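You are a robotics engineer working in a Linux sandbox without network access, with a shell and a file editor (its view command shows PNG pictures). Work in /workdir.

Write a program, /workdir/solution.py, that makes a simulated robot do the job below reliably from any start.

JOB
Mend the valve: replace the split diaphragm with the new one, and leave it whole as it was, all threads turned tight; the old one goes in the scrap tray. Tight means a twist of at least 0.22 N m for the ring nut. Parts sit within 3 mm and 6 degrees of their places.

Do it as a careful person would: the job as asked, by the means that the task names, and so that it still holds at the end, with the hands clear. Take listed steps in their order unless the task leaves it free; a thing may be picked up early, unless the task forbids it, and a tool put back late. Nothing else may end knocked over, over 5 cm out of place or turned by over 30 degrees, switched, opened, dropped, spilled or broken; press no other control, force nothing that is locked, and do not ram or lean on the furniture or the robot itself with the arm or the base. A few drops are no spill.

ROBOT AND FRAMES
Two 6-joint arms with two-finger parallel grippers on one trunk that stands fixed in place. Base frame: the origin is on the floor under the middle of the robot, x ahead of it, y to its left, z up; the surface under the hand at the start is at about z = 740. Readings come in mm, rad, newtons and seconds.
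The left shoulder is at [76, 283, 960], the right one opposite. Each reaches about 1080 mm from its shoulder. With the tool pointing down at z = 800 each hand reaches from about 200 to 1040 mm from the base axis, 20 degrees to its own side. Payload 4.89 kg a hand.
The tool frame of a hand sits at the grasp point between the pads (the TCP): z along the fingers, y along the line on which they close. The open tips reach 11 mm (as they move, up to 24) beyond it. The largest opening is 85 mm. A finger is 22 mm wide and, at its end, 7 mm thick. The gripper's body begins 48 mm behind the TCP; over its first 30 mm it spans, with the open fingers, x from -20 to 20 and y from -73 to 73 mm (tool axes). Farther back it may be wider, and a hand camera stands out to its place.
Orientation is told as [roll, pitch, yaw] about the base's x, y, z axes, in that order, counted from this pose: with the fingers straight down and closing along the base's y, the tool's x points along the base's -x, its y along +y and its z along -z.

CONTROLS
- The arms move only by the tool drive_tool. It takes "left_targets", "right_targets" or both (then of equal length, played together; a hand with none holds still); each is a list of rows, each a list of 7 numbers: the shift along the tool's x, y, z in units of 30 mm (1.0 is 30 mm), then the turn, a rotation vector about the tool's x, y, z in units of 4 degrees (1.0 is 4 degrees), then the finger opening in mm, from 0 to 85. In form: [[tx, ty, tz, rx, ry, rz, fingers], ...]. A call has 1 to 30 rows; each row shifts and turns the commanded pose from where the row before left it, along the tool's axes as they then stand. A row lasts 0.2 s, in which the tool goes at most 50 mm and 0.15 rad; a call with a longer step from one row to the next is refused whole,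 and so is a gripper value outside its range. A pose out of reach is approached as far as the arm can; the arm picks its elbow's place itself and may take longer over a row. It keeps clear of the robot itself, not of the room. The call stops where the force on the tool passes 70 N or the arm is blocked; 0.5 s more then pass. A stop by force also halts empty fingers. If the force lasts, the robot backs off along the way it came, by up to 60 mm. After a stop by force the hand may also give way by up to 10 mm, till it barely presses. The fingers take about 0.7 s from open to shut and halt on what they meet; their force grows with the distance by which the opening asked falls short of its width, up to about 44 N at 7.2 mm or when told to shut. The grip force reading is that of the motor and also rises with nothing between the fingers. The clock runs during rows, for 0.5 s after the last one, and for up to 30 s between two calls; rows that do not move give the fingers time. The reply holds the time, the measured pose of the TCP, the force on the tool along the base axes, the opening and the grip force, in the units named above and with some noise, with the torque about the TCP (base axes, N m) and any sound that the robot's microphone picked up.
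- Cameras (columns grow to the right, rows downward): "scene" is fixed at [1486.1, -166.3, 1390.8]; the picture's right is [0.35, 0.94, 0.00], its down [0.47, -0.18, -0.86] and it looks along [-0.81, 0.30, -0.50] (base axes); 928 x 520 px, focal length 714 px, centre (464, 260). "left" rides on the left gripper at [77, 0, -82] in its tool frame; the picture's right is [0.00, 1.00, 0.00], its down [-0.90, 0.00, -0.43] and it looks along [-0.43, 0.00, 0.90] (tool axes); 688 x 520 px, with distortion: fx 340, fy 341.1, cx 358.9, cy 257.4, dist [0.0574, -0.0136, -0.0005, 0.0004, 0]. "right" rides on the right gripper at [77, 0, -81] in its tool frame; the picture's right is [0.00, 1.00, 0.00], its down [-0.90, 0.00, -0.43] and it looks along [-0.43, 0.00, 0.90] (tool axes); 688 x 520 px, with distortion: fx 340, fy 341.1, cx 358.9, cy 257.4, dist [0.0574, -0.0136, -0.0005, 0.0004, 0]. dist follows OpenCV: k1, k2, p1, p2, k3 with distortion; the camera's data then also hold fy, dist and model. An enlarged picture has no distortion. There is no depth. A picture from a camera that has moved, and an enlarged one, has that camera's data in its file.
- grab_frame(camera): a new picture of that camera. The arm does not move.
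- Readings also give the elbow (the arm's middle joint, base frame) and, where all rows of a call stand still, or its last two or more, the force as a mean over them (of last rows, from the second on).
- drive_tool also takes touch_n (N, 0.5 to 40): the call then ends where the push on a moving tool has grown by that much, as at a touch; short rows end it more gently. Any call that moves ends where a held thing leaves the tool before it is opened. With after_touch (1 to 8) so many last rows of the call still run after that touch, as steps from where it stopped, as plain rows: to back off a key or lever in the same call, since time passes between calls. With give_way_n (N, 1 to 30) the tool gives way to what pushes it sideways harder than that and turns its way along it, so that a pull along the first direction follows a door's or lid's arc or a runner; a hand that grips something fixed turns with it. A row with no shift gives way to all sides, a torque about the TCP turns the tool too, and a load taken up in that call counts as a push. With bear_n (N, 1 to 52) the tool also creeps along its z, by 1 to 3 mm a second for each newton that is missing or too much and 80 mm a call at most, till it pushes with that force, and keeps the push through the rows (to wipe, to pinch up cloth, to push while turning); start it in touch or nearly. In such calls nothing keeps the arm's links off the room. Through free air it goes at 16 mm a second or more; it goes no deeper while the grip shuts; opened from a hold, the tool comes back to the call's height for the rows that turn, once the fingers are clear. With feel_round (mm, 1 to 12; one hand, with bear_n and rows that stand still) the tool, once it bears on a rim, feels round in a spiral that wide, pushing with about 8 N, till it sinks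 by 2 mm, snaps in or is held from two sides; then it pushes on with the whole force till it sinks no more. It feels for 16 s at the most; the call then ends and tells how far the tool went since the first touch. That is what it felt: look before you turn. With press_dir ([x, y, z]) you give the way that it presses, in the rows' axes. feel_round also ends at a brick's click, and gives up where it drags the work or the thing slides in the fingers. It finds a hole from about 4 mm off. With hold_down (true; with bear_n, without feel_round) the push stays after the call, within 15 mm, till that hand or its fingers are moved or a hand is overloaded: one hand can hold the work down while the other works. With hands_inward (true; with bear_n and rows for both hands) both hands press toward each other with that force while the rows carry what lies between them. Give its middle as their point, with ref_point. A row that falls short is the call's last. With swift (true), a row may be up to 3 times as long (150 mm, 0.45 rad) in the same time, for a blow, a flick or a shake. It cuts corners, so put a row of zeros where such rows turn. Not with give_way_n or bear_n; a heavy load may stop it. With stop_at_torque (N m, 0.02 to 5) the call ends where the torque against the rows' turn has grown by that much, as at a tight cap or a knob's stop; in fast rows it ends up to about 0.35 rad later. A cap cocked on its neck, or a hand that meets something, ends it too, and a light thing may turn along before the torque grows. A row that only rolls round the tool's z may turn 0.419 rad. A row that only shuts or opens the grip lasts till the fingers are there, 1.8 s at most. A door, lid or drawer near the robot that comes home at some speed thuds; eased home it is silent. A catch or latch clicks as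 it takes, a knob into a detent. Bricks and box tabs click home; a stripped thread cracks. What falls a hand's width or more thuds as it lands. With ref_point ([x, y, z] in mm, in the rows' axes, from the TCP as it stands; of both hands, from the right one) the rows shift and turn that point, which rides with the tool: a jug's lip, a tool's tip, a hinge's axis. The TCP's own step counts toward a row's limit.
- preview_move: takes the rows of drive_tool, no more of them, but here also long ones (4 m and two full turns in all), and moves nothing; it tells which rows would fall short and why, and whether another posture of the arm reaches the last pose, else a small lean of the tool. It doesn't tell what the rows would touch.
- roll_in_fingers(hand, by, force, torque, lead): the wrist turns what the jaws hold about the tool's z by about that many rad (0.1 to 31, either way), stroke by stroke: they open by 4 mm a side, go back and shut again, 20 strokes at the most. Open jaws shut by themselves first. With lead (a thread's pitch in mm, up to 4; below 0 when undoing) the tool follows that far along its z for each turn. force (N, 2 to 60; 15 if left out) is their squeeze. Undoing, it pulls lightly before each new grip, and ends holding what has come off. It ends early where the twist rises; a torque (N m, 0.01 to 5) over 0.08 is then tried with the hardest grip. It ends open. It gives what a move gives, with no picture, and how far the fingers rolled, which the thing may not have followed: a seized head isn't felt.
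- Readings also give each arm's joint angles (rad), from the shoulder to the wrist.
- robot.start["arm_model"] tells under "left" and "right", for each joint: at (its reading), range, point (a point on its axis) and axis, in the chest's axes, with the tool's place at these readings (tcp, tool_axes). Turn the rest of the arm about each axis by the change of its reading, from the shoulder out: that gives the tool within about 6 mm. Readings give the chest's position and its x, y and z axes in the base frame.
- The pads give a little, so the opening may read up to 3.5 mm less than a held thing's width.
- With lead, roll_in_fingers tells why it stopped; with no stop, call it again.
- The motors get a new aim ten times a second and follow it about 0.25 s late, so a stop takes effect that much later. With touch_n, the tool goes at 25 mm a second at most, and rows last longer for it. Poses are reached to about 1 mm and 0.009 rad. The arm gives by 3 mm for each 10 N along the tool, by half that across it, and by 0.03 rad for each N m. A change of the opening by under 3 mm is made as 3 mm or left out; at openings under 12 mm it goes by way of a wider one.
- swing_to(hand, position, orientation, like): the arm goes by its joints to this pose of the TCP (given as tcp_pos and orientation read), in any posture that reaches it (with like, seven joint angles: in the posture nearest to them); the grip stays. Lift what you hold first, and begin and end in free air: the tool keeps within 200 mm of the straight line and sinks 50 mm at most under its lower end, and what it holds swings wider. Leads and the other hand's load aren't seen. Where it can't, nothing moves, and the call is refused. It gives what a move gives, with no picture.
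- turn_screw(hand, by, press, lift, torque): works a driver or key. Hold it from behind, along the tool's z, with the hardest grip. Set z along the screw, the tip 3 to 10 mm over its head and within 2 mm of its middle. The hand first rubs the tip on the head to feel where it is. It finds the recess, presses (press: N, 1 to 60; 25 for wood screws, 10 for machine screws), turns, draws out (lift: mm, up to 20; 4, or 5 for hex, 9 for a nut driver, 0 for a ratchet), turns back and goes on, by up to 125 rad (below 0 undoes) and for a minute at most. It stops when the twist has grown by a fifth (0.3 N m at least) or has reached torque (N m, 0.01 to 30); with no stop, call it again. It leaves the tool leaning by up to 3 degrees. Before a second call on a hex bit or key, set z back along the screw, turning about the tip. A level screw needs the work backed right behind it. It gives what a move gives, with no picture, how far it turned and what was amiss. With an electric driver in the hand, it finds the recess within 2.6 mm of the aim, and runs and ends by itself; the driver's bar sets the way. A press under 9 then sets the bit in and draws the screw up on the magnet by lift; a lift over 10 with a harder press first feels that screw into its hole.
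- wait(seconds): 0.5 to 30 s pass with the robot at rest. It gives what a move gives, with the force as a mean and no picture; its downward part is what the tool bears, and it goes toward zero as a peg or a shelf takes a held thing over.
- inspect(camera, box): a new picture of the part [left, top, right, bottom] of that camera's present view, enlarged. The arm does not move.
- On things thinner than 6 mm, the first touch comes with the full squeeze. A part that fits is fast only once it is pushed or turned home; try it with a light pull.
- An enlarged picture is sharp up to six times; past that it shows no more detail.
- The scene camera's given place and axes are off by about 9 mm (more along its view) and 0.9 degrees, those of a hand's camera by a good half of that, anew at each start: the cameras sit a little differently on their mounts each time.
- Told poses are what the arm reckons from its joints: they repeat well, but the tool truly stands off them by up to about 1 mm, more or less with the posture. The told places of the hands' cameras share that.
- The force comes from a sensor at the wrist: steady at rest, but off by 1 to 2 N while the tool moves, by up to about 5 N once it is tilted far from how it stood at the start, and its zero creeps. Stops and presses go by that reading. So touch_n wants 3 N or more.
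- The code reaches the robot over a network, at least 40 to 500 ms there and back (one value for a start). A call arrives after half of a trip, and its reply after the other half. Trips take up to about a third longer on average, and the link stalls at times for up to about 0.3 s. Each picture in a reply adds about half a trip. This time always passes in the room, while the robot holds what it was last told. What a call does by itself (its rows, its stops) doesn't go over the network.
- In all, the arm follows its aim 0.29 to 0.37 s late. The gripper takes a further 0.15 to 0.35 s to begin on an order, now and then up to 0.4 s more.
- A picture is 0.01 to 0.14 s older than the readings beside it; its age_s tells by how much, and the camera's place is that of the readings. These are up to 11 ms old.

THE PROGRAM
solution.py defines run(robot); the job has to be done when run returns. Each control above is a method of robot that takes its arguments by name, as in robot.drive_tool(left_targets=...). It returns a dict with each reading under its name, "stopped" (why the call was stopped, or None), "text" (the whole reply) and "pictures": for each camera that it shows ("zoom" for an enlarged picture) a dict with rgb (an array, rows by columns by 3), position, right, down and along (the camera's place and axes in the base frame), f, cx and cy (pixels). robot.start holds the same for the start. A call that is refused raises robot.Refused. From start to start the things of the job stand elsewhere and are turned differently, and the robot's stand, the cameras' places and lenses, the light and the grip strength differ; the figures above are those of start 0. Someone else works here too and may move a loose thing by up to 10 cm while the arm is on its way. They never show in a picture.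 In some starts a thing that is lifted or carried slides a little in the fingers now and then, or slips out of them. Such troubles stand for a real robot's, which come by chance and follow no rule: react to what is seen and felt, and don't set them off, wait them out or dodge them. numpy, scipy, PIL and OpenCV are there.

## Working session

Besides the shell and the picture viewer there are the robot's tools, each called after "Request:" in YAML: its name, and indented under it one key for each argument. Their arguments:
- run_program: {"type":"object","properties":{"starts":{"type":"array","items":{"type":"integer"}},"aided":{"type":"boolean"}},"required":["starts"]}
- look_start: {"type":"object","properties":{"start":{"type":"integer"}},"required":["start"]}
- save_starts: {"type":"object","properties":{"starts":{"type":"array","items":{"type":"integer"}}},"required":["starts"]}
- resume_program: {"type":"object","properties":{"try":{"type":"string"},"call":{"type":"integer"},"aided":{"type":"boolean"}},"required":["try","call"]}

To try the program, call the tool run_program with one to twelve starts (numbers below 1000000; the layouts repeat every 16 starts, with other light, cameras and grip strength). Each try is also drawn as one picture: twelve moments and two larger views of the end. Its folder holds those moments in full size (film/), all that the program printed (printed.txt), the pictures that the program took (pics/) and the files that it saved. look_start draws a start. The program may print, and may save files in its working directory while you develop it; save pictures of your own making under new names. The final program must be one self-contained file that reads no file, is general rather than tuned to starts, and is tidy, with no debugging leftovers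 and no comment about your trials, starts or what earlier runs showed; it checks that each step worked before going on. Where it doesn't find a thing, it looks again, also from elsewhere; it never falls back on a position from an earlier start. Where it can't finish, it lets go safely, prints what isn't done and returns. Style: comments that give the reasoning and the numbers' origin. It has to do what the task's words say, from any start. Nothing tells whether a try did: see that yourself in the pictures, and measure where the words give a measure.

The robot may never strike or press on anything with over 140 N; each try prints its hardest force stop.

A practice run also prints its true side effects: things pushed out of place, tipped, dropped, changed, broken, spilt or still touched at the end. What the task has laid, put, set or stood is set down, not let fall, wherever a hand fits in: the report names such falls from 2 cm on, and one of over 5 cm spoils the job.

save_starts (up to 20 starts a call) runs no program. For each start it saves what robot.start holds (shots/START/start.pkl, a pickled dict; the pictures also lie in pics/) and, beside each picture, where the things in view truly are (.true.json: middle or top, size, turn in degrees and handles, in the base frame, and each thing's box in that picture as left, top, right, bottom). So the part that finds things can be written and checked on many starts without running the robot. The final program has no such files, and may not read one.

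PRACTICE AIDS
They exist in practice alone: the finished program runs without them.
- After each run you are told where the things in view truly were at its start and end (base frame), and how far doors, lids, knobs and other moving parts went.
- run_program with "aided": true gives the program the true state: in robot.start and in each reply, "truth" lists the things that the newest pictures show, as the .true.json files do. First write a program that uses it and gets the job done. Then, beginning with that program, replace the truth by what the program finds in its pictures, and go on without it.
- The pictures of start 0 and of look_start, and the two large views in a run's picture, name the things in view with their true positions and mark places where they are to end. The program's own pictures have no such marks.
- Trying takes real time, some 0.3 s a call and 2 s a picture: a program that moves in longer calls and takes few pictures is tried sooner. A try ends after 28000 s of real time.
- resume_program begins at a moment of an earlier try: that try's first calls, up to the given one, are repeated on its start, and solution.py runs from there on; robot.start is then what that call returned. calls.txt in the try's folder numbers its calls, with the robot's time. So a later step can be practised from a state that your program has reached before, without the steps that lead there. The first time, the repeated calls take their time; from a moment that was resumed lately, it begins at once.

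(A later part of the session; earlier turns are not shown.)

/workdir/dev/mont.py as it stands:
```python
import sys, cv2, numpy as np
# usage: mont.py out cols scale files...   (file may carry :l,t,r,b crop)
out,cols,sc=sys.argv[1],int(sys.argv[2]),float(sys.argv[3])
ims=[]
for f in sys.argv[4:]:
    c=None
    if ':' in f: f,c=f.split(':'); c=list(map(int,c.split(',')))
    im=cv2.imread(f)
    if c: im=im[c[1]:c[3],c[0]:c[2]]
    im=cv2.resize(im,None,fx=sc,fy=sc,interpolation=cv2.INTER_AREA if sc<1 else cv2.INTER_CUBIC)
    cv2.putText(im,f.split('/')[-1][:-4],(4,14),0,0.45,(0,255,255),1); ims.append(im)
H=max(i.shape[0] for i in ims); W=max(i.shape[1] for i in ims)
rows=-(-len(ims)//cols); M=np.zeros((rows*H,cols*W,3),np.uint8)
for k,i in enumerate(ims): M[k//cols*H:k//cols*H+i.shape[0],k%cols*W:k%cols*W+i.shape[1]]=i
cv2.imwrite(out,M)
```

Request:
run_program:
  starts: [5,10,15,19]
  aided: true

```text
start 5: the program crashed; ended at 444 s after 178 calls; force stops 0; side effects: wv worn was dropped, not set down; picture: runs/013_start5/film.png
truly, at the start (base frame, mm): new diaphragm middle [787.0, 41.0, 754.0], turned -38.0 degrees; solenoid coil middle [900.0, 130.0, 823.0], turned 0.0 degrees; ring nut middle [900.0, 130.0, 795.0], turned 0.0 degrees; retaining cap middle [900.0, 130.0, 848.0], turned 0.0 degrees; scrap tray top [646.0, 101.0, 744.0], turned 106.0 degrees; scrap tray middle [646.0, 101.0, 751.0], turned 106.0 degrees; leaflet middle [916.0, 437.0, 873.0], turned 5.0 degrees
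truly, at the end (base frame, mm): new diaphragm middle [860.0, 58.0, 754.0], turned -72.0 degrees; plunger middle [719.0, 282.0, 747.0], turned -161.0 degrees; guide tube middle [653.0, 235.0, 754.0], turned -171.0 degrees; solenoid coil middle [816.0, -57.0, 758.0], turned 114.0 degrees; ring nut middle [788.0, -120.0, 750.0], turned -126.0 degrees; retaining cap middle [664.0, -59.0, 747.0], turned 110.0 degrees; split diaphragm middle [546.0, 25.0, 749.0], turned -74.0 degrees; scrap tray top [646.0, 101.0, 744.0], turned 106.0 degrees; scrap tray middle [646.0, 101.0, 751.0], turned 106.0 degrees; leaflet middle [916.0, 437.0, 873.0], turned 5.0 degrees
touch [899.8 132.2 879.2] [ 0.83  0.13 -0.26]
retaining cap {'name': 'retaining cap', 'centre': [664.0, -59.0, 747.0], 'size': [28.0, 28.0, 14.0], 'yaw': 110.0, 'tilt': 0, 'foot_top_z': [740.0, 754.0]}
solenoid coil {'name': 'solenoid coil', 'centre': [816.0, -57.0, 758.0], 'size': [38.0, 38.0, 36.0], 'yaw': 114.0, 'tilt': 0, 'foot_top_z': [740.0, 776.0]}
ring nut {'name': 'ring nut', 'centre': [788.0, -120.0, 750.0], 'size': [53.0, 53.0, 19.0], 'yaw': -126.0, 'tilt': 180, 'foot_top_z': [740.0, 759.0]}
guide tube {'name': 'guide tube', 'centre': [653.0, 235.0, 754.0], 'size': [39.0, 39.0, 58.0], 'yaw': -171.0, 'tilt': 103, 'foot_top_z': [721.0, 788.0]}
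plunger {'name': 'plunger', 'centre': [719.0, 282.0, 747.0], 'size': [14.0, 14.0, 28.0], 'yaw': -161.0, 'tilt': 90, 'foot_top_z': [740.0, 754.0]}
split diaphragm {'name': 'split diaphragm', 'centre': [546.0, 25.0, 749.0], 'size': [32.0, 32.0, 27.0], 'yaw': -74.0, 'tilt': 120, 'foot_top_z': [724.0, 774.0]}
new diaphragm {'name': 'new diaphragm', 'centre': [860.0, 58.0, 754.0], 'size': [32.0, 32.0, 27.0], 'yaw': -72.0, 'tilt': 0, 'foot_top_z': [740.0, 767.0]}
Traceback (most recent call last):
  File "solution.py", line 104, in run
    a.go([Q[0],Q[1],885],down(np.radians(yaw)),still=2); snap('close',name,Q,h/2+25)
                                                         ~~~~^^^^^^^^^^^^^^^^^^^^^^^
  File "solution.py", line 74, in snap
    r=robot.inspect(camera='left',box=[int(max(0,u-h)),int(max(0,v-h)),int(min(688,u+h)),int(min(520,v+h))]); pic=r['pictures']['zoom']
Refused: -189 is not a number from 0 to 520

start 10: the program ran to its end; ended at 493 s after 211 calls; force stops 0; side effects: none; picture: runs/013_start10/film.png
truly, at the start (base frame, mm): new diaphragm middle [741.0, 137.0, 754.0], turned 143.0 degrees; solenoid coil middle [900.0, 130.0, 823.0], turned 0.0 degrees; ring nut middle [900.0, 130.0, 795.0], turned 0.0 degrees; retaining cap middle [900.0, 130.0, 848.0], turned 0.0 degrees; scrap tray top [757.0, 22.0, 744.0], turned 16.0 degrees; leaflet middle [924.0, 341.0, 873.0], turned 12.0 degrees; scrap tray middle [757.0, 22.0, 751.0], turned 16.0 degrees
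truly, at the end (base frame, mm): new diaphragm middle [865.0, 27.0, 749.0], turned 158.0 degrees; plunger middle [760.0, 93.0, 754.0], turned 83.0 degrees; guide tube middle [645.0, 190.0, 754.0], turned -113.0 degrees; solenoid coil middle [798.0, -54.0, 758.0], turned 84.0 degrees; ring nut middle [730.0, 29.0, 762.0], turned 104.0 degrees; retaining cap middle [654.0, -129.0, 747.0], turned -87.0 degrees; split diaphragm middle [558.0, 36.0, 749.0], turned -121.0 degrees; scrap tray top [757.0, 22.0, 744.0], turned 16.0 degrees; scrap tray middle [757.0, 22.0, 751.0], turned 16.0 degrees; leaflet middle [906.0, 447.0, 873.0], turned -13.0 degrees
touch [899.9 131.3 879.5] [-0.24  0.04 -0.03]
retaining cap {'name': 'retaining cap', 'centre': [654.0, -129.0, 747.0], 'size': [28.0, 28.0, 14.0], 'yaw': -87.0, 'tilt': 180, 'foot_top_z': [740.0, 754.0]}
solenoid coil {'name': 'solenoid coil', 'centre': [798.0, -54.0, 758.0], 'size': [38.0, 38.0, 36.0], 'yaw': 84.0, 'tilt': 0, 'foot_top_z': [740.0, 776.0]}
ring nut {'name': 'ring nut', 'centre': [730.0, 29.0, 762.0], 'size': [53.0, 53.0, 19.0], 'yaw': 104.0, 'tilt': 21, 'foot_top_z': [744.0, 781.0]}
guide tube {'name': 'guide tube', 'centre': [645.0, 190.0, 754.0], 'size': [39.0, 39.0, 58.0], 'yaw': -113.0, 'tilt': 103, 'foot_top_z': [729.0, 780.0]}
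plunger {'name': 'plunger', 'centre': [760.0, 93.0, 754.0], 'size': [14.0, 14.0, 28.0], 'yaw': 83.0, 'tilt': 0, 'foot_top_z': [740.0, 768.0]}
split diaphragm {'name': 'split diaphragm', 'centre': [558.0, 36.0, 749.0], 'size': [32.0, 32.0, 27.0], 'yaw': -121.0, 'tilt': 120, 'foot_top_z': [728.0, 769.0]}
new diaphragm {'name': 'new diaphragm', 'centre': [865.0, 27.0, 749.0], 'size': [32.0, 32.0, 27.0], 'yaw': 158.0, 'tilt': 120, 'foot_top_z': [728.0, 769.0]}

start 15: the program ran to its end; ended at 505 s after 208 calls; force stops 0; side effects: none; picture: runs/013_start15/film.png
truly, at the start (base frame, mm): new diaphragm middle [741.0, 90.0, 754.0], turned -31.0 degrees; solenoid coil middle [850.0, 180.0, 823.0], turned 0.0 degrees; ring nut middle [850.0, 180.0, 795.0], turned 0.0 degrees; retaining cap middle [850.0, 180.0, 848.0], turned 0.0 degrees; scrap tray top [601.0, 69.0, 744.0], turned -109.0 degrees; scrap tray middle [601.0, 69.0, 751.0], turned -109.0 degrees
truly, at the end (base frame, mm): new diaphragm middle [824.0, 105.0, 754.0], turned 46.0 degrees; plunger middle [763.0, 146.0, 747.0], turned -169.0 degrees; guide tube middle [631.0, 213.0, 754.0], turned -77.0 degrees; solenoid coil middle [796.0, -54.0, 758.0], turned 84.0 degrees; ring nut middle [719.0, 11.0, 750.0], turned 91.0 degrees; retaining cap middle [647.0, -2.0, 747.0], turned -79.0 degrees; split diaphragm middle [547.0, -21.0, 749.0], turned -160.0 degrees; scrap tray top [601.0, 69.0, 744.0], turned -109.0 degrees; scrap tray middle [601.0, 69.0, 751.0], turned -109.0 degrees; leaflet middle [935.0, 442.0, 873.0], turned 8.0 degrees
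touch [850.7 183.  879.5] [-0.71 -0.43  0.44]
retaining cap {'name': 'retaining cap', 'centre': [647.0, -2.0, 747.0], 'size': [28.0, 28.0, 14.0], 'yaw': -79.0, 'tilt': 180, 'foot_top_z': [740.0, 754.0]}
solenoid coil {'name': 'solenoid coil', 'centre': [796.0, -54.0, 758.0], 'size': [38.0, 38.0, 36.0], 'yaw': 84.0, 'tilt': 0, 'foot_top_z': [740.0, 776.0]}
ring nut {'name': 'ring nut', 'centre': [719.0, 11.0, 750.0], 'size': [53.0, 53.0, 19.0], 'yaw': 91.0, 'tilt': 0, 'foot_top_z': [740.0, 759.0]}
guide tube {'name': 'guide tube', 'centre': [631.0, 213.0, 754.0], 'size': [39.0, 39.0, 58.0], 'yaw': -77.0, 'tilt': 103, 'foot_top_z': [728.0, 781.0]}
plunger {'name': 'plunger', 'centre': [763.0, 146.0, 747.0], 'size': [14.0, 14.0, 28.0], 'yaw': -169.0, 'tilt': 90, 'foot_top_z': [740.0, 754.0]}
split diaphragm {'name': 'split diaphragm', 'centre': [547.0, -21.0, 749.0], 'size': [32.0, 32.0, 27.0], 'yaw': -160.0, 'tilt': 120, 'foot_top_z': [724.0, 774.0]}
new diaphragm {'name': 'new diaphragm', 'centre': [824.0, 105.0, 754.0], 'size': [32.0, 32.0, 27.0], 'yaw': 46.0, 'tilt': 0, 'foot_top_z': [740.0, 767.0]}

start 19: the program crashed; ended at 123 s after 77 calls; force stops 0; side effects: none; picture: runs/013_start19/film.png
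truly, at the start (base frame, mm): new diaphragm middle [643.0, 191.0, 754.0], turned 145.0 degrees; solenoid coil middle [850.0, 180.0, 823.0], turned 0.0 degrees; ring nut middle [850.0, 180.0, 795.0], turned 0.0 degrees; retaining cap middle [850.0, 180.0, 848.0], turned 0.0 degrees; scrap tray top [550.0, 74.0, 744.0], turned -35.0 degrees; leaflet middle [728.0, 418.0, 873.0], turned -2.0 degrees; scrap tray middle [550.0, 74.0, 751.0], turned -35.0 degrees
truly, at the end (base frame, mm): new diaphragm middle [643.0, 191.0, 754.0], turned 145.0 degrees; guide tube middle [850.0, 180.0, 821.0], turned 0.0 degrees; solenoid coil middle [820.0, 8.0, 759.0], turned 147.0 degrees; ring nut middle [850.0, 180.0, 795.0], turned 0.0 degrees; retaining cap middle [700.0, 102.0, 747.0], turned -112.0 degrees; scrap tray top [550.0, 74.0, 744.0], turned -35.0 degrees; scrap tray middle [550.0, 74.0, 751.0], turned -35.0 degrees; leaflet middle [728.0, 418.0, 873.0], turned -2.0 degrees
touch [850.7 182.7 879.2] [ 0.2  -0.27  0.39]
retaining cap {'name': 'retaining cap', 'centre': [700.0, 102.0, 747.0], 'size': [28.0, 28.0, 14.0], 'yaw': -112.0, 'tilt': 180, 'foot_top_z': [740.0, 754.0]}
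solenoid coil {'name': 'solenoid coil', 'centre': [820.0, 8.0, 759.0], 'size': [38.0, 38.0, 36.0], 'yaw': 147.0, 'tilt': 90, 'foot_top_z': [739.0, 779.0]}
Traceback (most recent call last):
  File "solution.py", line 87, in run
    a.go([*xy,920],down(),g=w+20); a.z(zg+45,still=2); snap('hover',name,[*xy,foot+h/2],h/2+22)
                                                       ~~~~^^^^^^^^^^^^^^^^^^^^^^^^^^^^^^^^^^^^
  File "solution.py", line 74, in snap
    r=robot.inspect(camera='left',box=[int(max(0,u-h)),int(max(0,v-h)),int(min(688,u+h)),int(min(520,v+h))]); pic=r['pictures']['zoom']
Refused: 2282 is not a number from 0 to 520
```

```bash
cd /workdir; ls runs/013_start19 runs/013_start10 runs/013_start19/film; tail -12 runs/013_start19/calls.txt;  python3 dev/mont.py my/m.png 3 0.6 $(ls runs/013_start19/film/* | tail -3) $(ls runs/013_start5/film/* | tail -1) $(ls runs/013_start10/film/* | head -2)
```

```text
runs/013_start10:
calls.txt
data.pkl
film
film.png
pics
printed.txt
solution.py

runs/013_start19:
calls.txt
film
film.png
pics
printed.txt
solution.py

runs/013_start19/film:
00_0s.png
01_12s.png
02_24s.png
03_29s.png
04_42s.png
05_59s.png
06_73s.png
07_84s.png
08_96s.png
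09_101s.png
10_116s.png
11_123s.png
65 101.2 s drive_tool
66 101.3 s grab_frame
67 103.0 s drive_tool
68 103.1 s inspect
69 107.4 s drive_tool
70 107.4 s inspect
71 111.3 s drive_tool
72 115.6 s drive_tool
73 115.7 s inspect
74 119.5 s drive_tool
75 121.2 s drive_tool
76 123.1 s drive_tool
```

View /workdir/my/m.png

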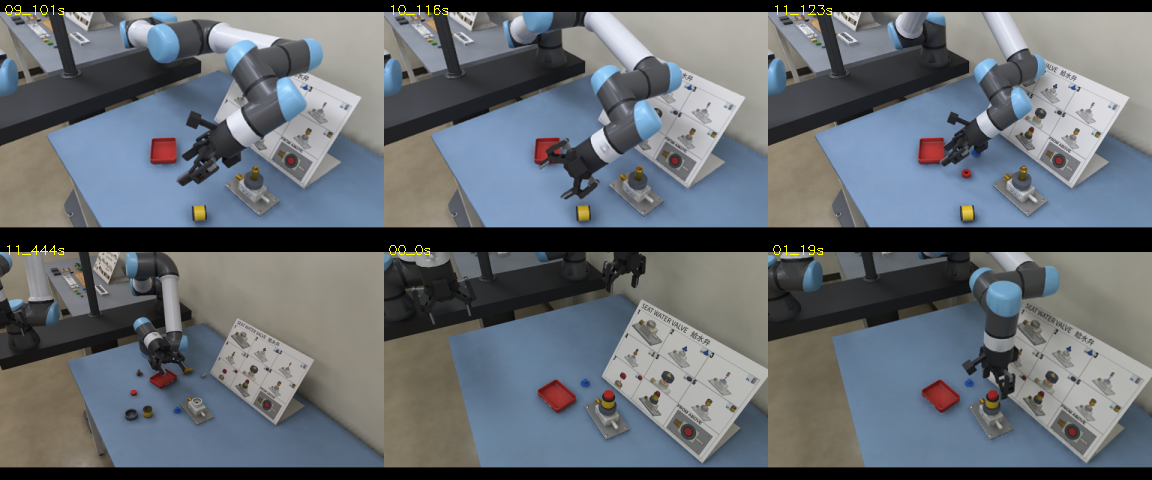

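```bash
cd /workdir
python3 - <<'E'
import cv2, numpy as np, json
# side views with a mm grid for reading the outlines
d='runs/012_start11/pics/'
out=[]
for n in ('034','061','107','143','160'):
    im=cv2.imread(d+n+'_zoom.png'); c=json.load(open(d+n+'_zoom.json'))
    P=np.array([800,0,1000.]); dep=(P-np.array(c['position']))@np.array(c['along'])
    s=c['f']/dep
    print(n,'px/mm',round(s,3),'depth',dep)
    g=im.astype(int)
    out.append(im[:,284:644])
cv2.imwrite('my/m.png',cv2.resize(np.hstack([out[3],out[4]]),None,fx=2,fy=2,interpolation=cv2.INTER_CUBIC))
E
```

```text
034 px/mm 6.491 depth 733.6750200000001
061 px/mm 6.491 depth 733.6750200000001
107 px/mm 6.575 depth 733.6750200000001
143 px/mm 6.491 depth 733.6750200000001
160 px/mm 6.491 depth 733.6750200000001
```

View /workdir/my/m.png

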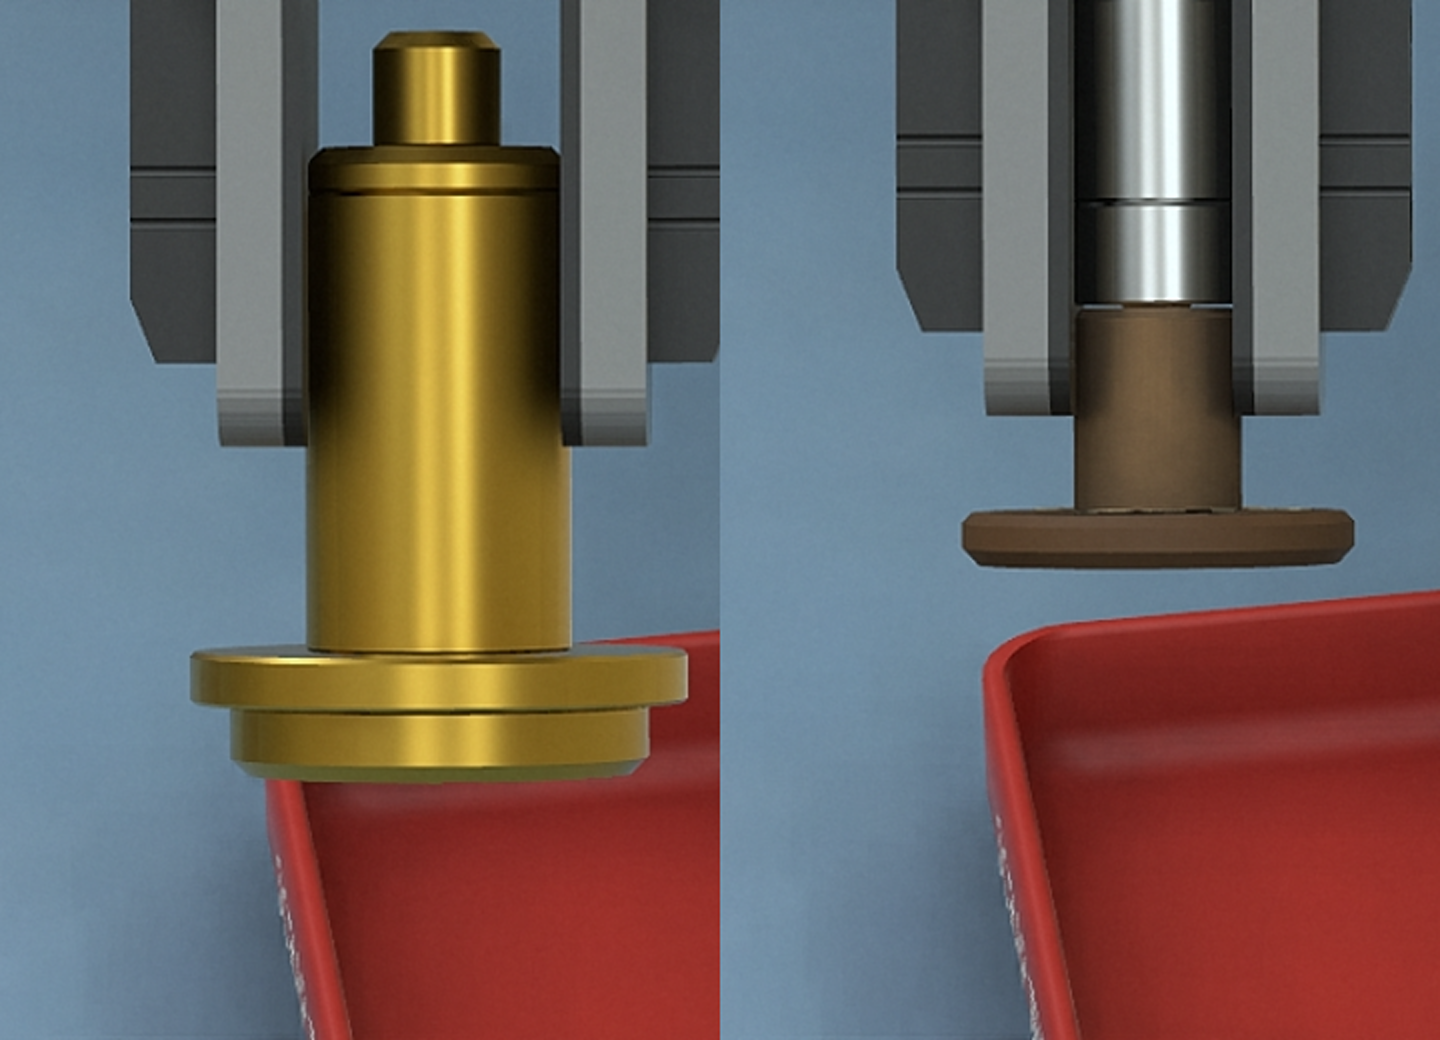

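```bash
cd /workdir; ls; ls dev my runs; cat dev/base.py; cat dev/e2.py
```

```text
dev
my
pics
runs
shots
solution.py
start0
dev:
base.py
e1.py
e2.py
e3.py
last.sh
mont.py

my:
leaf.png
m.png
m2.png
scenes0.png
scenes1.png
things.png

runs:
002_start11
003_start11
004_start11
005_start11
006_start11
007_start11
008_start11
009_start11
010_start11
011_start1
011_start3
011_start5
011_start6
012_start11
013_start10
013_start15
013_start19
013_start5
import numpy as np, cv2, pickle, time
from scipy.spatial.transform import Rotation as Rot
np.set_printoptions(precision=2, suppress=True, linewidth=200)
R0=np.diag([-1.,1.,-1.])
def rpy(o): return Rot.from_euler('xyz',o).as_matrix()@R0
def down(yaw=0.,pitch=0.): return rpy([0,pitch,yaw])
class Arm:
    def __init__(s,robot,hand='left'):
        s.robot=robot; s.h=hand; s.take(robot.start); s.open=min(85.,s.width) if s.gf<5 else 0.; s.sync()
    def sync(s): s.cp=s.p.copy(); s.cR=s.R.copy()
    def take(s,r):
        h=s.h
        if h+'_tcp_pos' not in r: s.pic=r; return r
        s.r=r
        s.p=np.array(r[h+'_tcp_pos'],float); s.R=rpy(r[h+'_orientation']); s.F=np.array(r.get(h+'_mean force',r[h+'_ft_force'])); s.T=np.array(r[h+'_wrist_torque'])
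        s.width=r[h+'_grip_width']; s.gf=r[h+'_grasp_force']; return r
    def show(s,tag=''):
        r=s.r
        print(f"{tag:10s} t={r['clock']:.0f} p={s.p} c-p={s.cp-s.p} o={r[s.h+'_orientation']} F={s.F} T={r[s.h+'_wrist_torque']} w={s.width} gf={s.gf} {(r['stopped'] or '')[:90]}")
        extra=[l for l in r['text'].split('\n') if not l.startswith(('stopped in','left_','right_','clock','chest','left joints allow','right joints allow'))]
        if extra: print('      >>',' | '.join(extra))
    def rows(s,p,R=None,step=40,g=None,turn=0.12):
        p0=s.cp; Ra=s.cR
        R=Ra if R is None else R; g=s.open if g is None else g
        d=np.array(p,float)-p0; w=Rot.from_matrix(Ra.T@R).as_rotvec()
        n=max(1,int(np.ceil(max(np.linalg.norm(d)/step,np.linalg.norm(w)/turn))))
        out=[]; Rc=Ra
        for i in range(n):
            out.append([*(Rc.T@d/n/30),*(np.degrees(w/n)/4),g]); Rc=Rc@Rot.from_rotvec(w/n).as_matrix()
        return [[float(x) for x in r] for r in out]
    def drive(s,rows,**k):
        for i in range(0,len(rows),30):
            s.take(s.robot.drive_tool(**{s.h+'_targets':rows[i:i+30]},**k))
            for r in rows[i:i+30]:
                s.cp=s.cp+s.cR@np.array(r[:3])*30; s.cR=s.cR@Rot.from_rotvec(np.radians(np.array(r[3:6])*4)).as_matrix()
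            if s.r['stopped']: s.sync(); break
        s.open=rows[-1][6]
        return s.r
    def go(s,p,R=None,step=40,g=None,still=0,**k):
        rows=s.rows(p,R,step,g)
        rows+= [[0]*6+[rows[-1][6]]]*still
        return s.drive(rows,**k)
    def at(s,p,R=None,step=40,g=None):
        # arrive from 3 mm above in slow rows, then shift the reckoned command onto what is read
        p=np.array(p,float)
        rows=s.rows(p+[0,0,3],R,step,g); g=rows[-1][6]
        rows+=[[0,0,1.5/30,0,0,0,g]]*2+[[0]*6+[g]]*2
        s.drive(rows)
        if np.linalg.norm(s.p-p)>0.7 and not s.r['stopped']:
            s.sync(); s.drive(s.rows(p+[0,0,3],R,step,g)+[[0,0,1.5/30,0,0,0,g]]*2+[[0]*6+[g]]*2)
    def z(s,z,step=20,**k): return s.go([s.cp[0],s.cp[1],z],step=step,**k)
    def grip(s,g,n=3,**k): return s.drive([[0]*6+[g]]*n,**k)
    def zoom(s,P,half=50,cam='scene'):
        c=s.robot.start['pictures'][cam] if 'pictures' in s.robot.start and cam in s.robot.start['pictures'] and cam=='scene' else s.robot.grab_frame(camera=cam)['pictures'][cam]
        d=np.array(P)-c['position']; z=d@c['along']; u=c['cx']+c['f']*(d@c['right'])/z; v=c['cy']+c['f']*(d@c['down'])/z
        h=half*c['f']/z
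        r=s.robot.inspect(camera=cam,box=[int(max(0,u-h)),int(max(0,v-h)),int(min(c['rgb'].shape[1],u+h)),int(min(520,v+h))]); return r
def truth(r,name):
    for t in r['truth']:
        if t['name']==name and 'centre' in t: return t
def tshow(r,only=None,skip=('leaflet','scrap tray')):
    print('   T:','; '.join(f"{t['name']} {t['centre']} {t['size']} y{t['yaw']} t{t['tilt']} {t['foot_top_z']}" for t in r['truth'] if 'centre' in t and t['name'] not in skip and (only is None or any(o in t['name'] for o in only))).replace('.0',''))
P={'retaining cap':(841,866.5,28,14,12),'solenoid coil':(805,842,38,36,46),'ring nut':(786,808.5,53,19,65),'guide tube':(792,843,21,58,46),'plunger':(808,841,14,28,8),'split diaphragm':(788,823.5,14,27,28),'new diaphragm':(788,823.5,14,27,11)}
class Lost(Exception): pass
def run(robot):
    a=Arm(robot); b=Arm(robot,'right'); b.go([450,-450,1050])
    T={t['name']:t for t in robot.start['truth'] if 'centre' in t}
    V=np.array(T['retaining cap']['centre'][:2])
    def fresh(name,cam='left'):
        t=truth(a.r,name) if False else None
        r=robot.grab_frame(camera=cam); t=truth(r,name)
        if t is None: t=truth(robot.grab_frame(camera='scene'),name)
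        return t
    state={}
    def log(tag,name):
        t=truth(a.r,name)
        rel=None if t is None else np.array(t['centre'])-a.p
        if tag=='grip': state['rel']=rel; state['w']=a.width; print(f"{name} grip t={a.r['clock']:.0f} rel={rel} w={a.width} F={a.F}"); return
        if rel is None: print('   no truth',tag)
        elif state['rel'] is None: state['rel']=rel
        elif np.linalg.norm(rel-state['rel'])>1.6 or t['tilt']>1 or abs(a.width-state['w'])>0.8:
            print(f"   SLIDE {name} {tag} t={a.r['clock']:.0f} d={rel-state['rel']} tilt={t['tilt']} w={a.width} p={a.p}"); state['rel']=rel; state['w']=a.width
        if 'left the tool' in (a.r['stopped'] or ''):
            print(f"   LOST {name} {tag} t={a.r['clock']:.0f} p={a.p} {a.r['stopped'][:20]}"); robot.wait(seconds=3)
            t=fresh(name,'scene'); print('     now',t)
            raise Lost
    occ=[(V+[-40,0],75),(V+[40,0],75),(np.array(T['scrap tray']['centre'][:2]),110),(np.array(T['new diaphragm']['centre'][:2]),65)]
    def spot():
        best=None
        for x in range(560,920,10):
            for y in range(-70,int(V[1])+20,10):
                q=np.array([x,y],float)
                if np.hypot(x-60,y-420)>885 or any(np.linalg.norm(q-c)<r for c,r in occ): continue
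                d=np.linalg.norm(q-V)
                if best is None or d<best[0]: best=(d,q)
        occ.append((best[1],72)); return best[1]
    where={'new diaphragm':np.array(T['new diaphragm']['centre'][:2])}
    def gripup(name,xy,z,up):
        foot,zg,w,h,lift=P[name]
        a.at([*xy,z],down(),step=20); a.grip(0); log('grip',name)
        if name=='ring nut' and z>800:
            for k in range(4):
                a.take(robot.roll_in_fingers(hand='left',by=-31,force=30,lead=-2)); a.sync(); a.open=0
                if a.r['stopped']: break
            print('  ',a.r['stopped']); log('grip',name); z=a.p[2]
        a.z(z+6,step=1.5); log('pull',name); a.z(up,step=12); log('up',name)
    def setdown(name,xy,zs=740):
        foot,zg,w,h,lift=P[name]; zt=zg-foot+zs
        a.go([*xy,a.cp[2]],down(),step=25); log('carry',name); a.z(zt+14); log('lower',name); a.go([*xy,zt-8],step=1.5,touch_n=3); log('touch',name)
        a.grip(min(85,w+14)); a.z(900); where[name]=np.array(xy)
    def frompark(name):
        foot,zg,w,h,lift=P[name]
        for k in range(3):
            a.go([*where[name],900],down(),g=w+20); a.z(zg-foot+740+60)
            t=fresh(name); xy=np.array(t['centre'][:2])
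            if np.linalg.norm(xy-where[name])>2.5: print('   MOVED',name,where[name],t)
            if t['tilt']>5: print('   fallen',t); raise SystemError
            where[name]=xy
            if np.linalg.norm(xy-a.p[:2])<3: break
            a.z(900)
        gripup(name,xy,zg-foot+740,max(zg+lift+8,zg-foot+805))
    def insert(name):
        foot,zg,w,h,lift=P[name]
        a.go([*V,a.cp[2]],down(),step=25); log('carry',name)
        a.at([*V,zg+lift+3],down()); log('over',name)
        a.go([*V,zg-6],step=2,touch_n=20 if 'cap' in name else 5); log('in',name); print('   in',name,'short by',round(a.p[2]-zg,1),[l for l in a.r['text'].split('\n') if 'heard' in l])
        if name=='ring nut':
            for k in range(4):
                a.take(robot.roll_in_fingers(hand='left',by=31,force=30,lead=2,torque=0.35)); a.sync()
                if a.r['stopped']: break
            print('  ',a.r['stopped'],truth(a.r,name))
        a.grip(min(85,w+14)); a.z(900); a.go([*V,900],down())
    try:
        a.go([V[0]-130,V[1],1030],down()); a.go([*V,900],down(),step=30)
        for name in list(P)[:6]:
            foot,zg,w,h,lift=P[name]
            a.go([*V,900],down(),g=w+14); robot.grab_frame(camera='left')
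            if 'split' in name:
                t=fresh('scrap tray','scene'); xy=np.array(t['centre'][:2]); robot.grab_frame(camera='left')
                if np.linalg.norm(xy-T['scrap tray']['centre'][:2])>2: print('   MOVED tray',xy)
            else: xy=spot()
            try:
                gripup(name,V,zg,max(zg+lift+8,zg-foot+805)); setdown(name,xy,744 if 'split' in name else 740)
            except Lost:
                a.grip(60); a.z(900); where[name]=np.array(fresh(name,'scene')['centre'][:2])
        for name in list(P)[::-1]:
            if 'split' in name: continue
            for k in range(3):
                try: frompark(name); insert(name); break
                except Lost: a.grip(60); a.z(900); where[name]=np.array(fresh(name,'scene')['centre'][:2])
    except SystemError: pass
    print('end',a.r['clock'])
```

```bash
cd /workdir; cat dev/e3.py; cat dev/mont.py dev/last.sh; cat shots/0/pics/*scene*.true.json | head -120; ls shots/0 shots/0/pics
```

```text
P={'retaining cap':(841,866.5,28,14,12),'solenoid coil':(805,842,38,36,46),'ring nut':(786,808.5,53,19,65),'guide tube':(792,843,21,58,46),'plunger':(808,841,14,28,8),'split diaphragm':(788,823.5,14,27,28),'new diaphragm':(788,823.5,14,27,11)}
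def run(robot):
    a=Arm(robot); b=Arm(robot,'right'); b.go([450,-450,1050])
    T={t['name']:t for t in robot.start['truth'] if 'centre' in t}
    rng=np.random.default_rng(int(robot.start['left_tcp_pos'][0]*10))
    V=np.array(T['retaining cap']['centre'][:2]); data=[]
    c=robot.start['pictures']['left']; mp=a.R.T@(c['position']-a.p); mR=a.R.T@np.array([c['right'],c['down'],c['along']]).T
    def snap(tag,name,P=None,half=45,cam='left'):
        if P is None: r=robot.grab_frame(camera=cam); pic=r['pictures'][cam]
        else:
            d=(a.R@mR).T@(np.array(P)-a.p-a.R@mp); u=c['cx']+c['f']*d[0]/d[2]; v=c['cy']+c['f']*d[1]/d[2]; h=half*c['f']/d[2]
            r=robot.inspect(camera='left',box=[int(max(0,u-h)),int(max(0,v-h)),int(min(688,u+h)),int(min(520,v+h))]); pic=r['pictures']['zoom']
        data.append(dict(tag=tag,name=name,pic=pic,truth=r['truth'],p=a.p.copy(),R=a.R.copy(),w=a.width)); return r
    a.go([V[0]-130,V[1]-30,1050],down()); a.go([V[0]-60,V[1],960],down(),step=30,still=2)
    snap('over',None)
    for dx,dy,z,yaw in [(0,0,890,0),(0,0,945,0),(-50,-50,900,0),(0,0,890,90),(-30,-40,920,90),(0,0,890,150),(0,0,890,-80)]:
        a.go([*V,900],down(np.radians(yaw/2))) if abs(yaw-np.degrees(a.r['left_orientation'][2]))>170 else None
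        a.go([V[0]+dx,V[1]+dy,z],down(np.radians(yaw)),still=2); snap('cal',None,[*V,835],45)
    a.go([*V,890],down(),g=0,still=4); a.go([*V,870],step=1.5,touch_n=3); a.grip(0); print('touch',a.p,a.F); data.append(dict(tag='touch',p=a.p.copy(),F=a.F.copy())); a.z(900)
    spots=[(650,-20),(800,-20),(720,60),(640,180),(760,160),(560,40),(V[0]-20,V[1]-90)]
    for name,spot in zip(P,spots):
        foot,zg,w,h,lift=P[name]; xy=V
        if 'new' in name:
            xy=np.array(truth(robot.grab_frame(camera='scene'),name)['centre'][:2]); zg+=740-foot; foot=740
        a.go([*xy,920],down(),g=w+20); a.z(zg+45,still=2); snap('hover',name,[*xy,foot+h/2],h/2+22)
        a.at([*xy,zg],down()); a.grip(0); snap('grip',name,[*xy,foot+h/2],h/2+22)
        if 'nut' in name:
            for k in range(4):
                a.take(robot.roll_in_fingers(hand='left',by=-31,force=30,lead=-2)); a.sync(); a.open=0
                if a.r['stopped']: break
        a.z(zg+lift+15,step=10); a.go(a.cp,down(),still=2); snap('held',name,a.p-[0,0,zg-foot-h/2],h/2+22)
        a.z(920); a.go([*spot,920]); R=down(np.radians(rng.uniform(60,120)),np.radians(rng.uniform(35,80)))
        a.go([*spot,850],R); a.z(rng.uniform(805,850)); a.grip(85); a.z(920); a.go([*spot,960],down(),still=5)
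        r=snap('survey',name); t=truth(r,name)
        if t is None: t=truth(snap('scene',name,cam='scene'),name)
        print(name,t)
        if t is None: continue
        Q=np.array(t['centre'])
        if np.hypot(Q[0]-60,Q[1]-420)>900 or Q[1]>V[1]+90: continue
        for yaw in (0,110,-110):
            if yaw<0: a.go(a.cp,down())
            a.go([Q[0],Q[1],885],down(np.radians(yaw)),still=2); snap('close',name,Q,h/2+25)
        a.go([Q[0],Q[1],920],down())
    a.go([V[0]-100,V[1]-60,1000],down(),still=2); snap('survey',None); snap('scene',None,cam='scene')
    pickle.dump(dict(start=robot.start,data=data),open('data.pkl','wb'))
import sys, cv2, numpy as np
# usage: mont.py out cols scale files...   (file may carry :l,t,r,b crop)
out,cols,sc=sys.argv[1],int(sys.argv[2]),float(sys.argv[3])
ims=[]
for f in sys.argv[4:]:
    c=None
    if ':' in f: f,c=f.split(':'); c=list(map(int,c.split(',')))
    im=cv2.imread(f)
    if c: im=im[c[1]:c[3],c[0]:c[2]]
    im=cv2.resize(im,None,fx=sc,fy=sc,interpolation=cv2.INTER_AREA if sc<1 else cv2.INTER_CUBIC)
    cv2.putText(im,f.split('/')[-1][:-4],(4,14),0,0.45,(0,255,255),1); ims.append(im)
H=max(i.shape[0] for i in ims); W=max(i.shape[1] for i in ims)
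rows=-(-len(ims)//cols); M=np.zeros((rows*H,cols*W,3),np.uint8)
for k,i in enumerate(ims): M[k//cols*H:k//cols*H+i.shape[0],k%cols*W:k%cols*W+i.shape[1]]=i
cv2.imwrite(out,M)
#!/bin/bash
d=$(ls -d /workdir/runs/* | tail -1); echo $d; head -c ${1:-9000} $d/printed.txt | cut -c1-${2:-600}; ls $d/pics | grep png | tr '\n' ' '; date
{"time_s": 0.0, "things": [{"name": "new diaphragm", "centre": [781.0, 290.0, 754.0], "size": [32.0, 32.0, 27.0], "yaw": -101.0, "tilt": 0, "foot_top_z": [740.0, 767.0], "box": [578, 349, 601, 372]}, {"name": "solenoid coil", "centre": [900.0, 130.0, 823.0], "size": [38.0, 38.0, 36.0], "yaw": 0.0, "tilt": 0, "foot_top_z": [805.0, 841.0], "box": [507, 380, 540, 422]}, {"name": "ring nut", "centre": [900.0, 130.0, 795.0], "size": [53.0, 53.0, 19.0], "yaw": 0.0, "tilt": 0, "foot_top_z": [786.0, 805.0], "box": [500, 400, 546, 439]}, {"name": "retaining cap", "centre": [900.0, 130.0, 848.0], "size": [28.0, 28.0, 14.0], "yaw": 0.0, "tilt": 0, "foot_top_z": [841.0, 855.0], "box": [512, 370, 537, 395]}, {"name": "scrap tray", "top": [675.0, -6.0, 744.0], "size": [104.0, 79.0], "yaw": 141.0}, {"name": "scrap tray", "centre": [675.0, -6.0, 751.0], "size": [110.0, 85.0, 22.0], "yaw": 141.0, "tilt": 0, "foot_top_z": [740.0, 762.0], "box": [326, 331, 410, 396]}]}shots/0:
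pics
start.pkl

shots/0/pics:
000_left.json
000_left.png
000_left.true.json
000_right.json
000_right.png
000_right.true.json
000_scene.json
000_scene.png
000_scene.true.json
```

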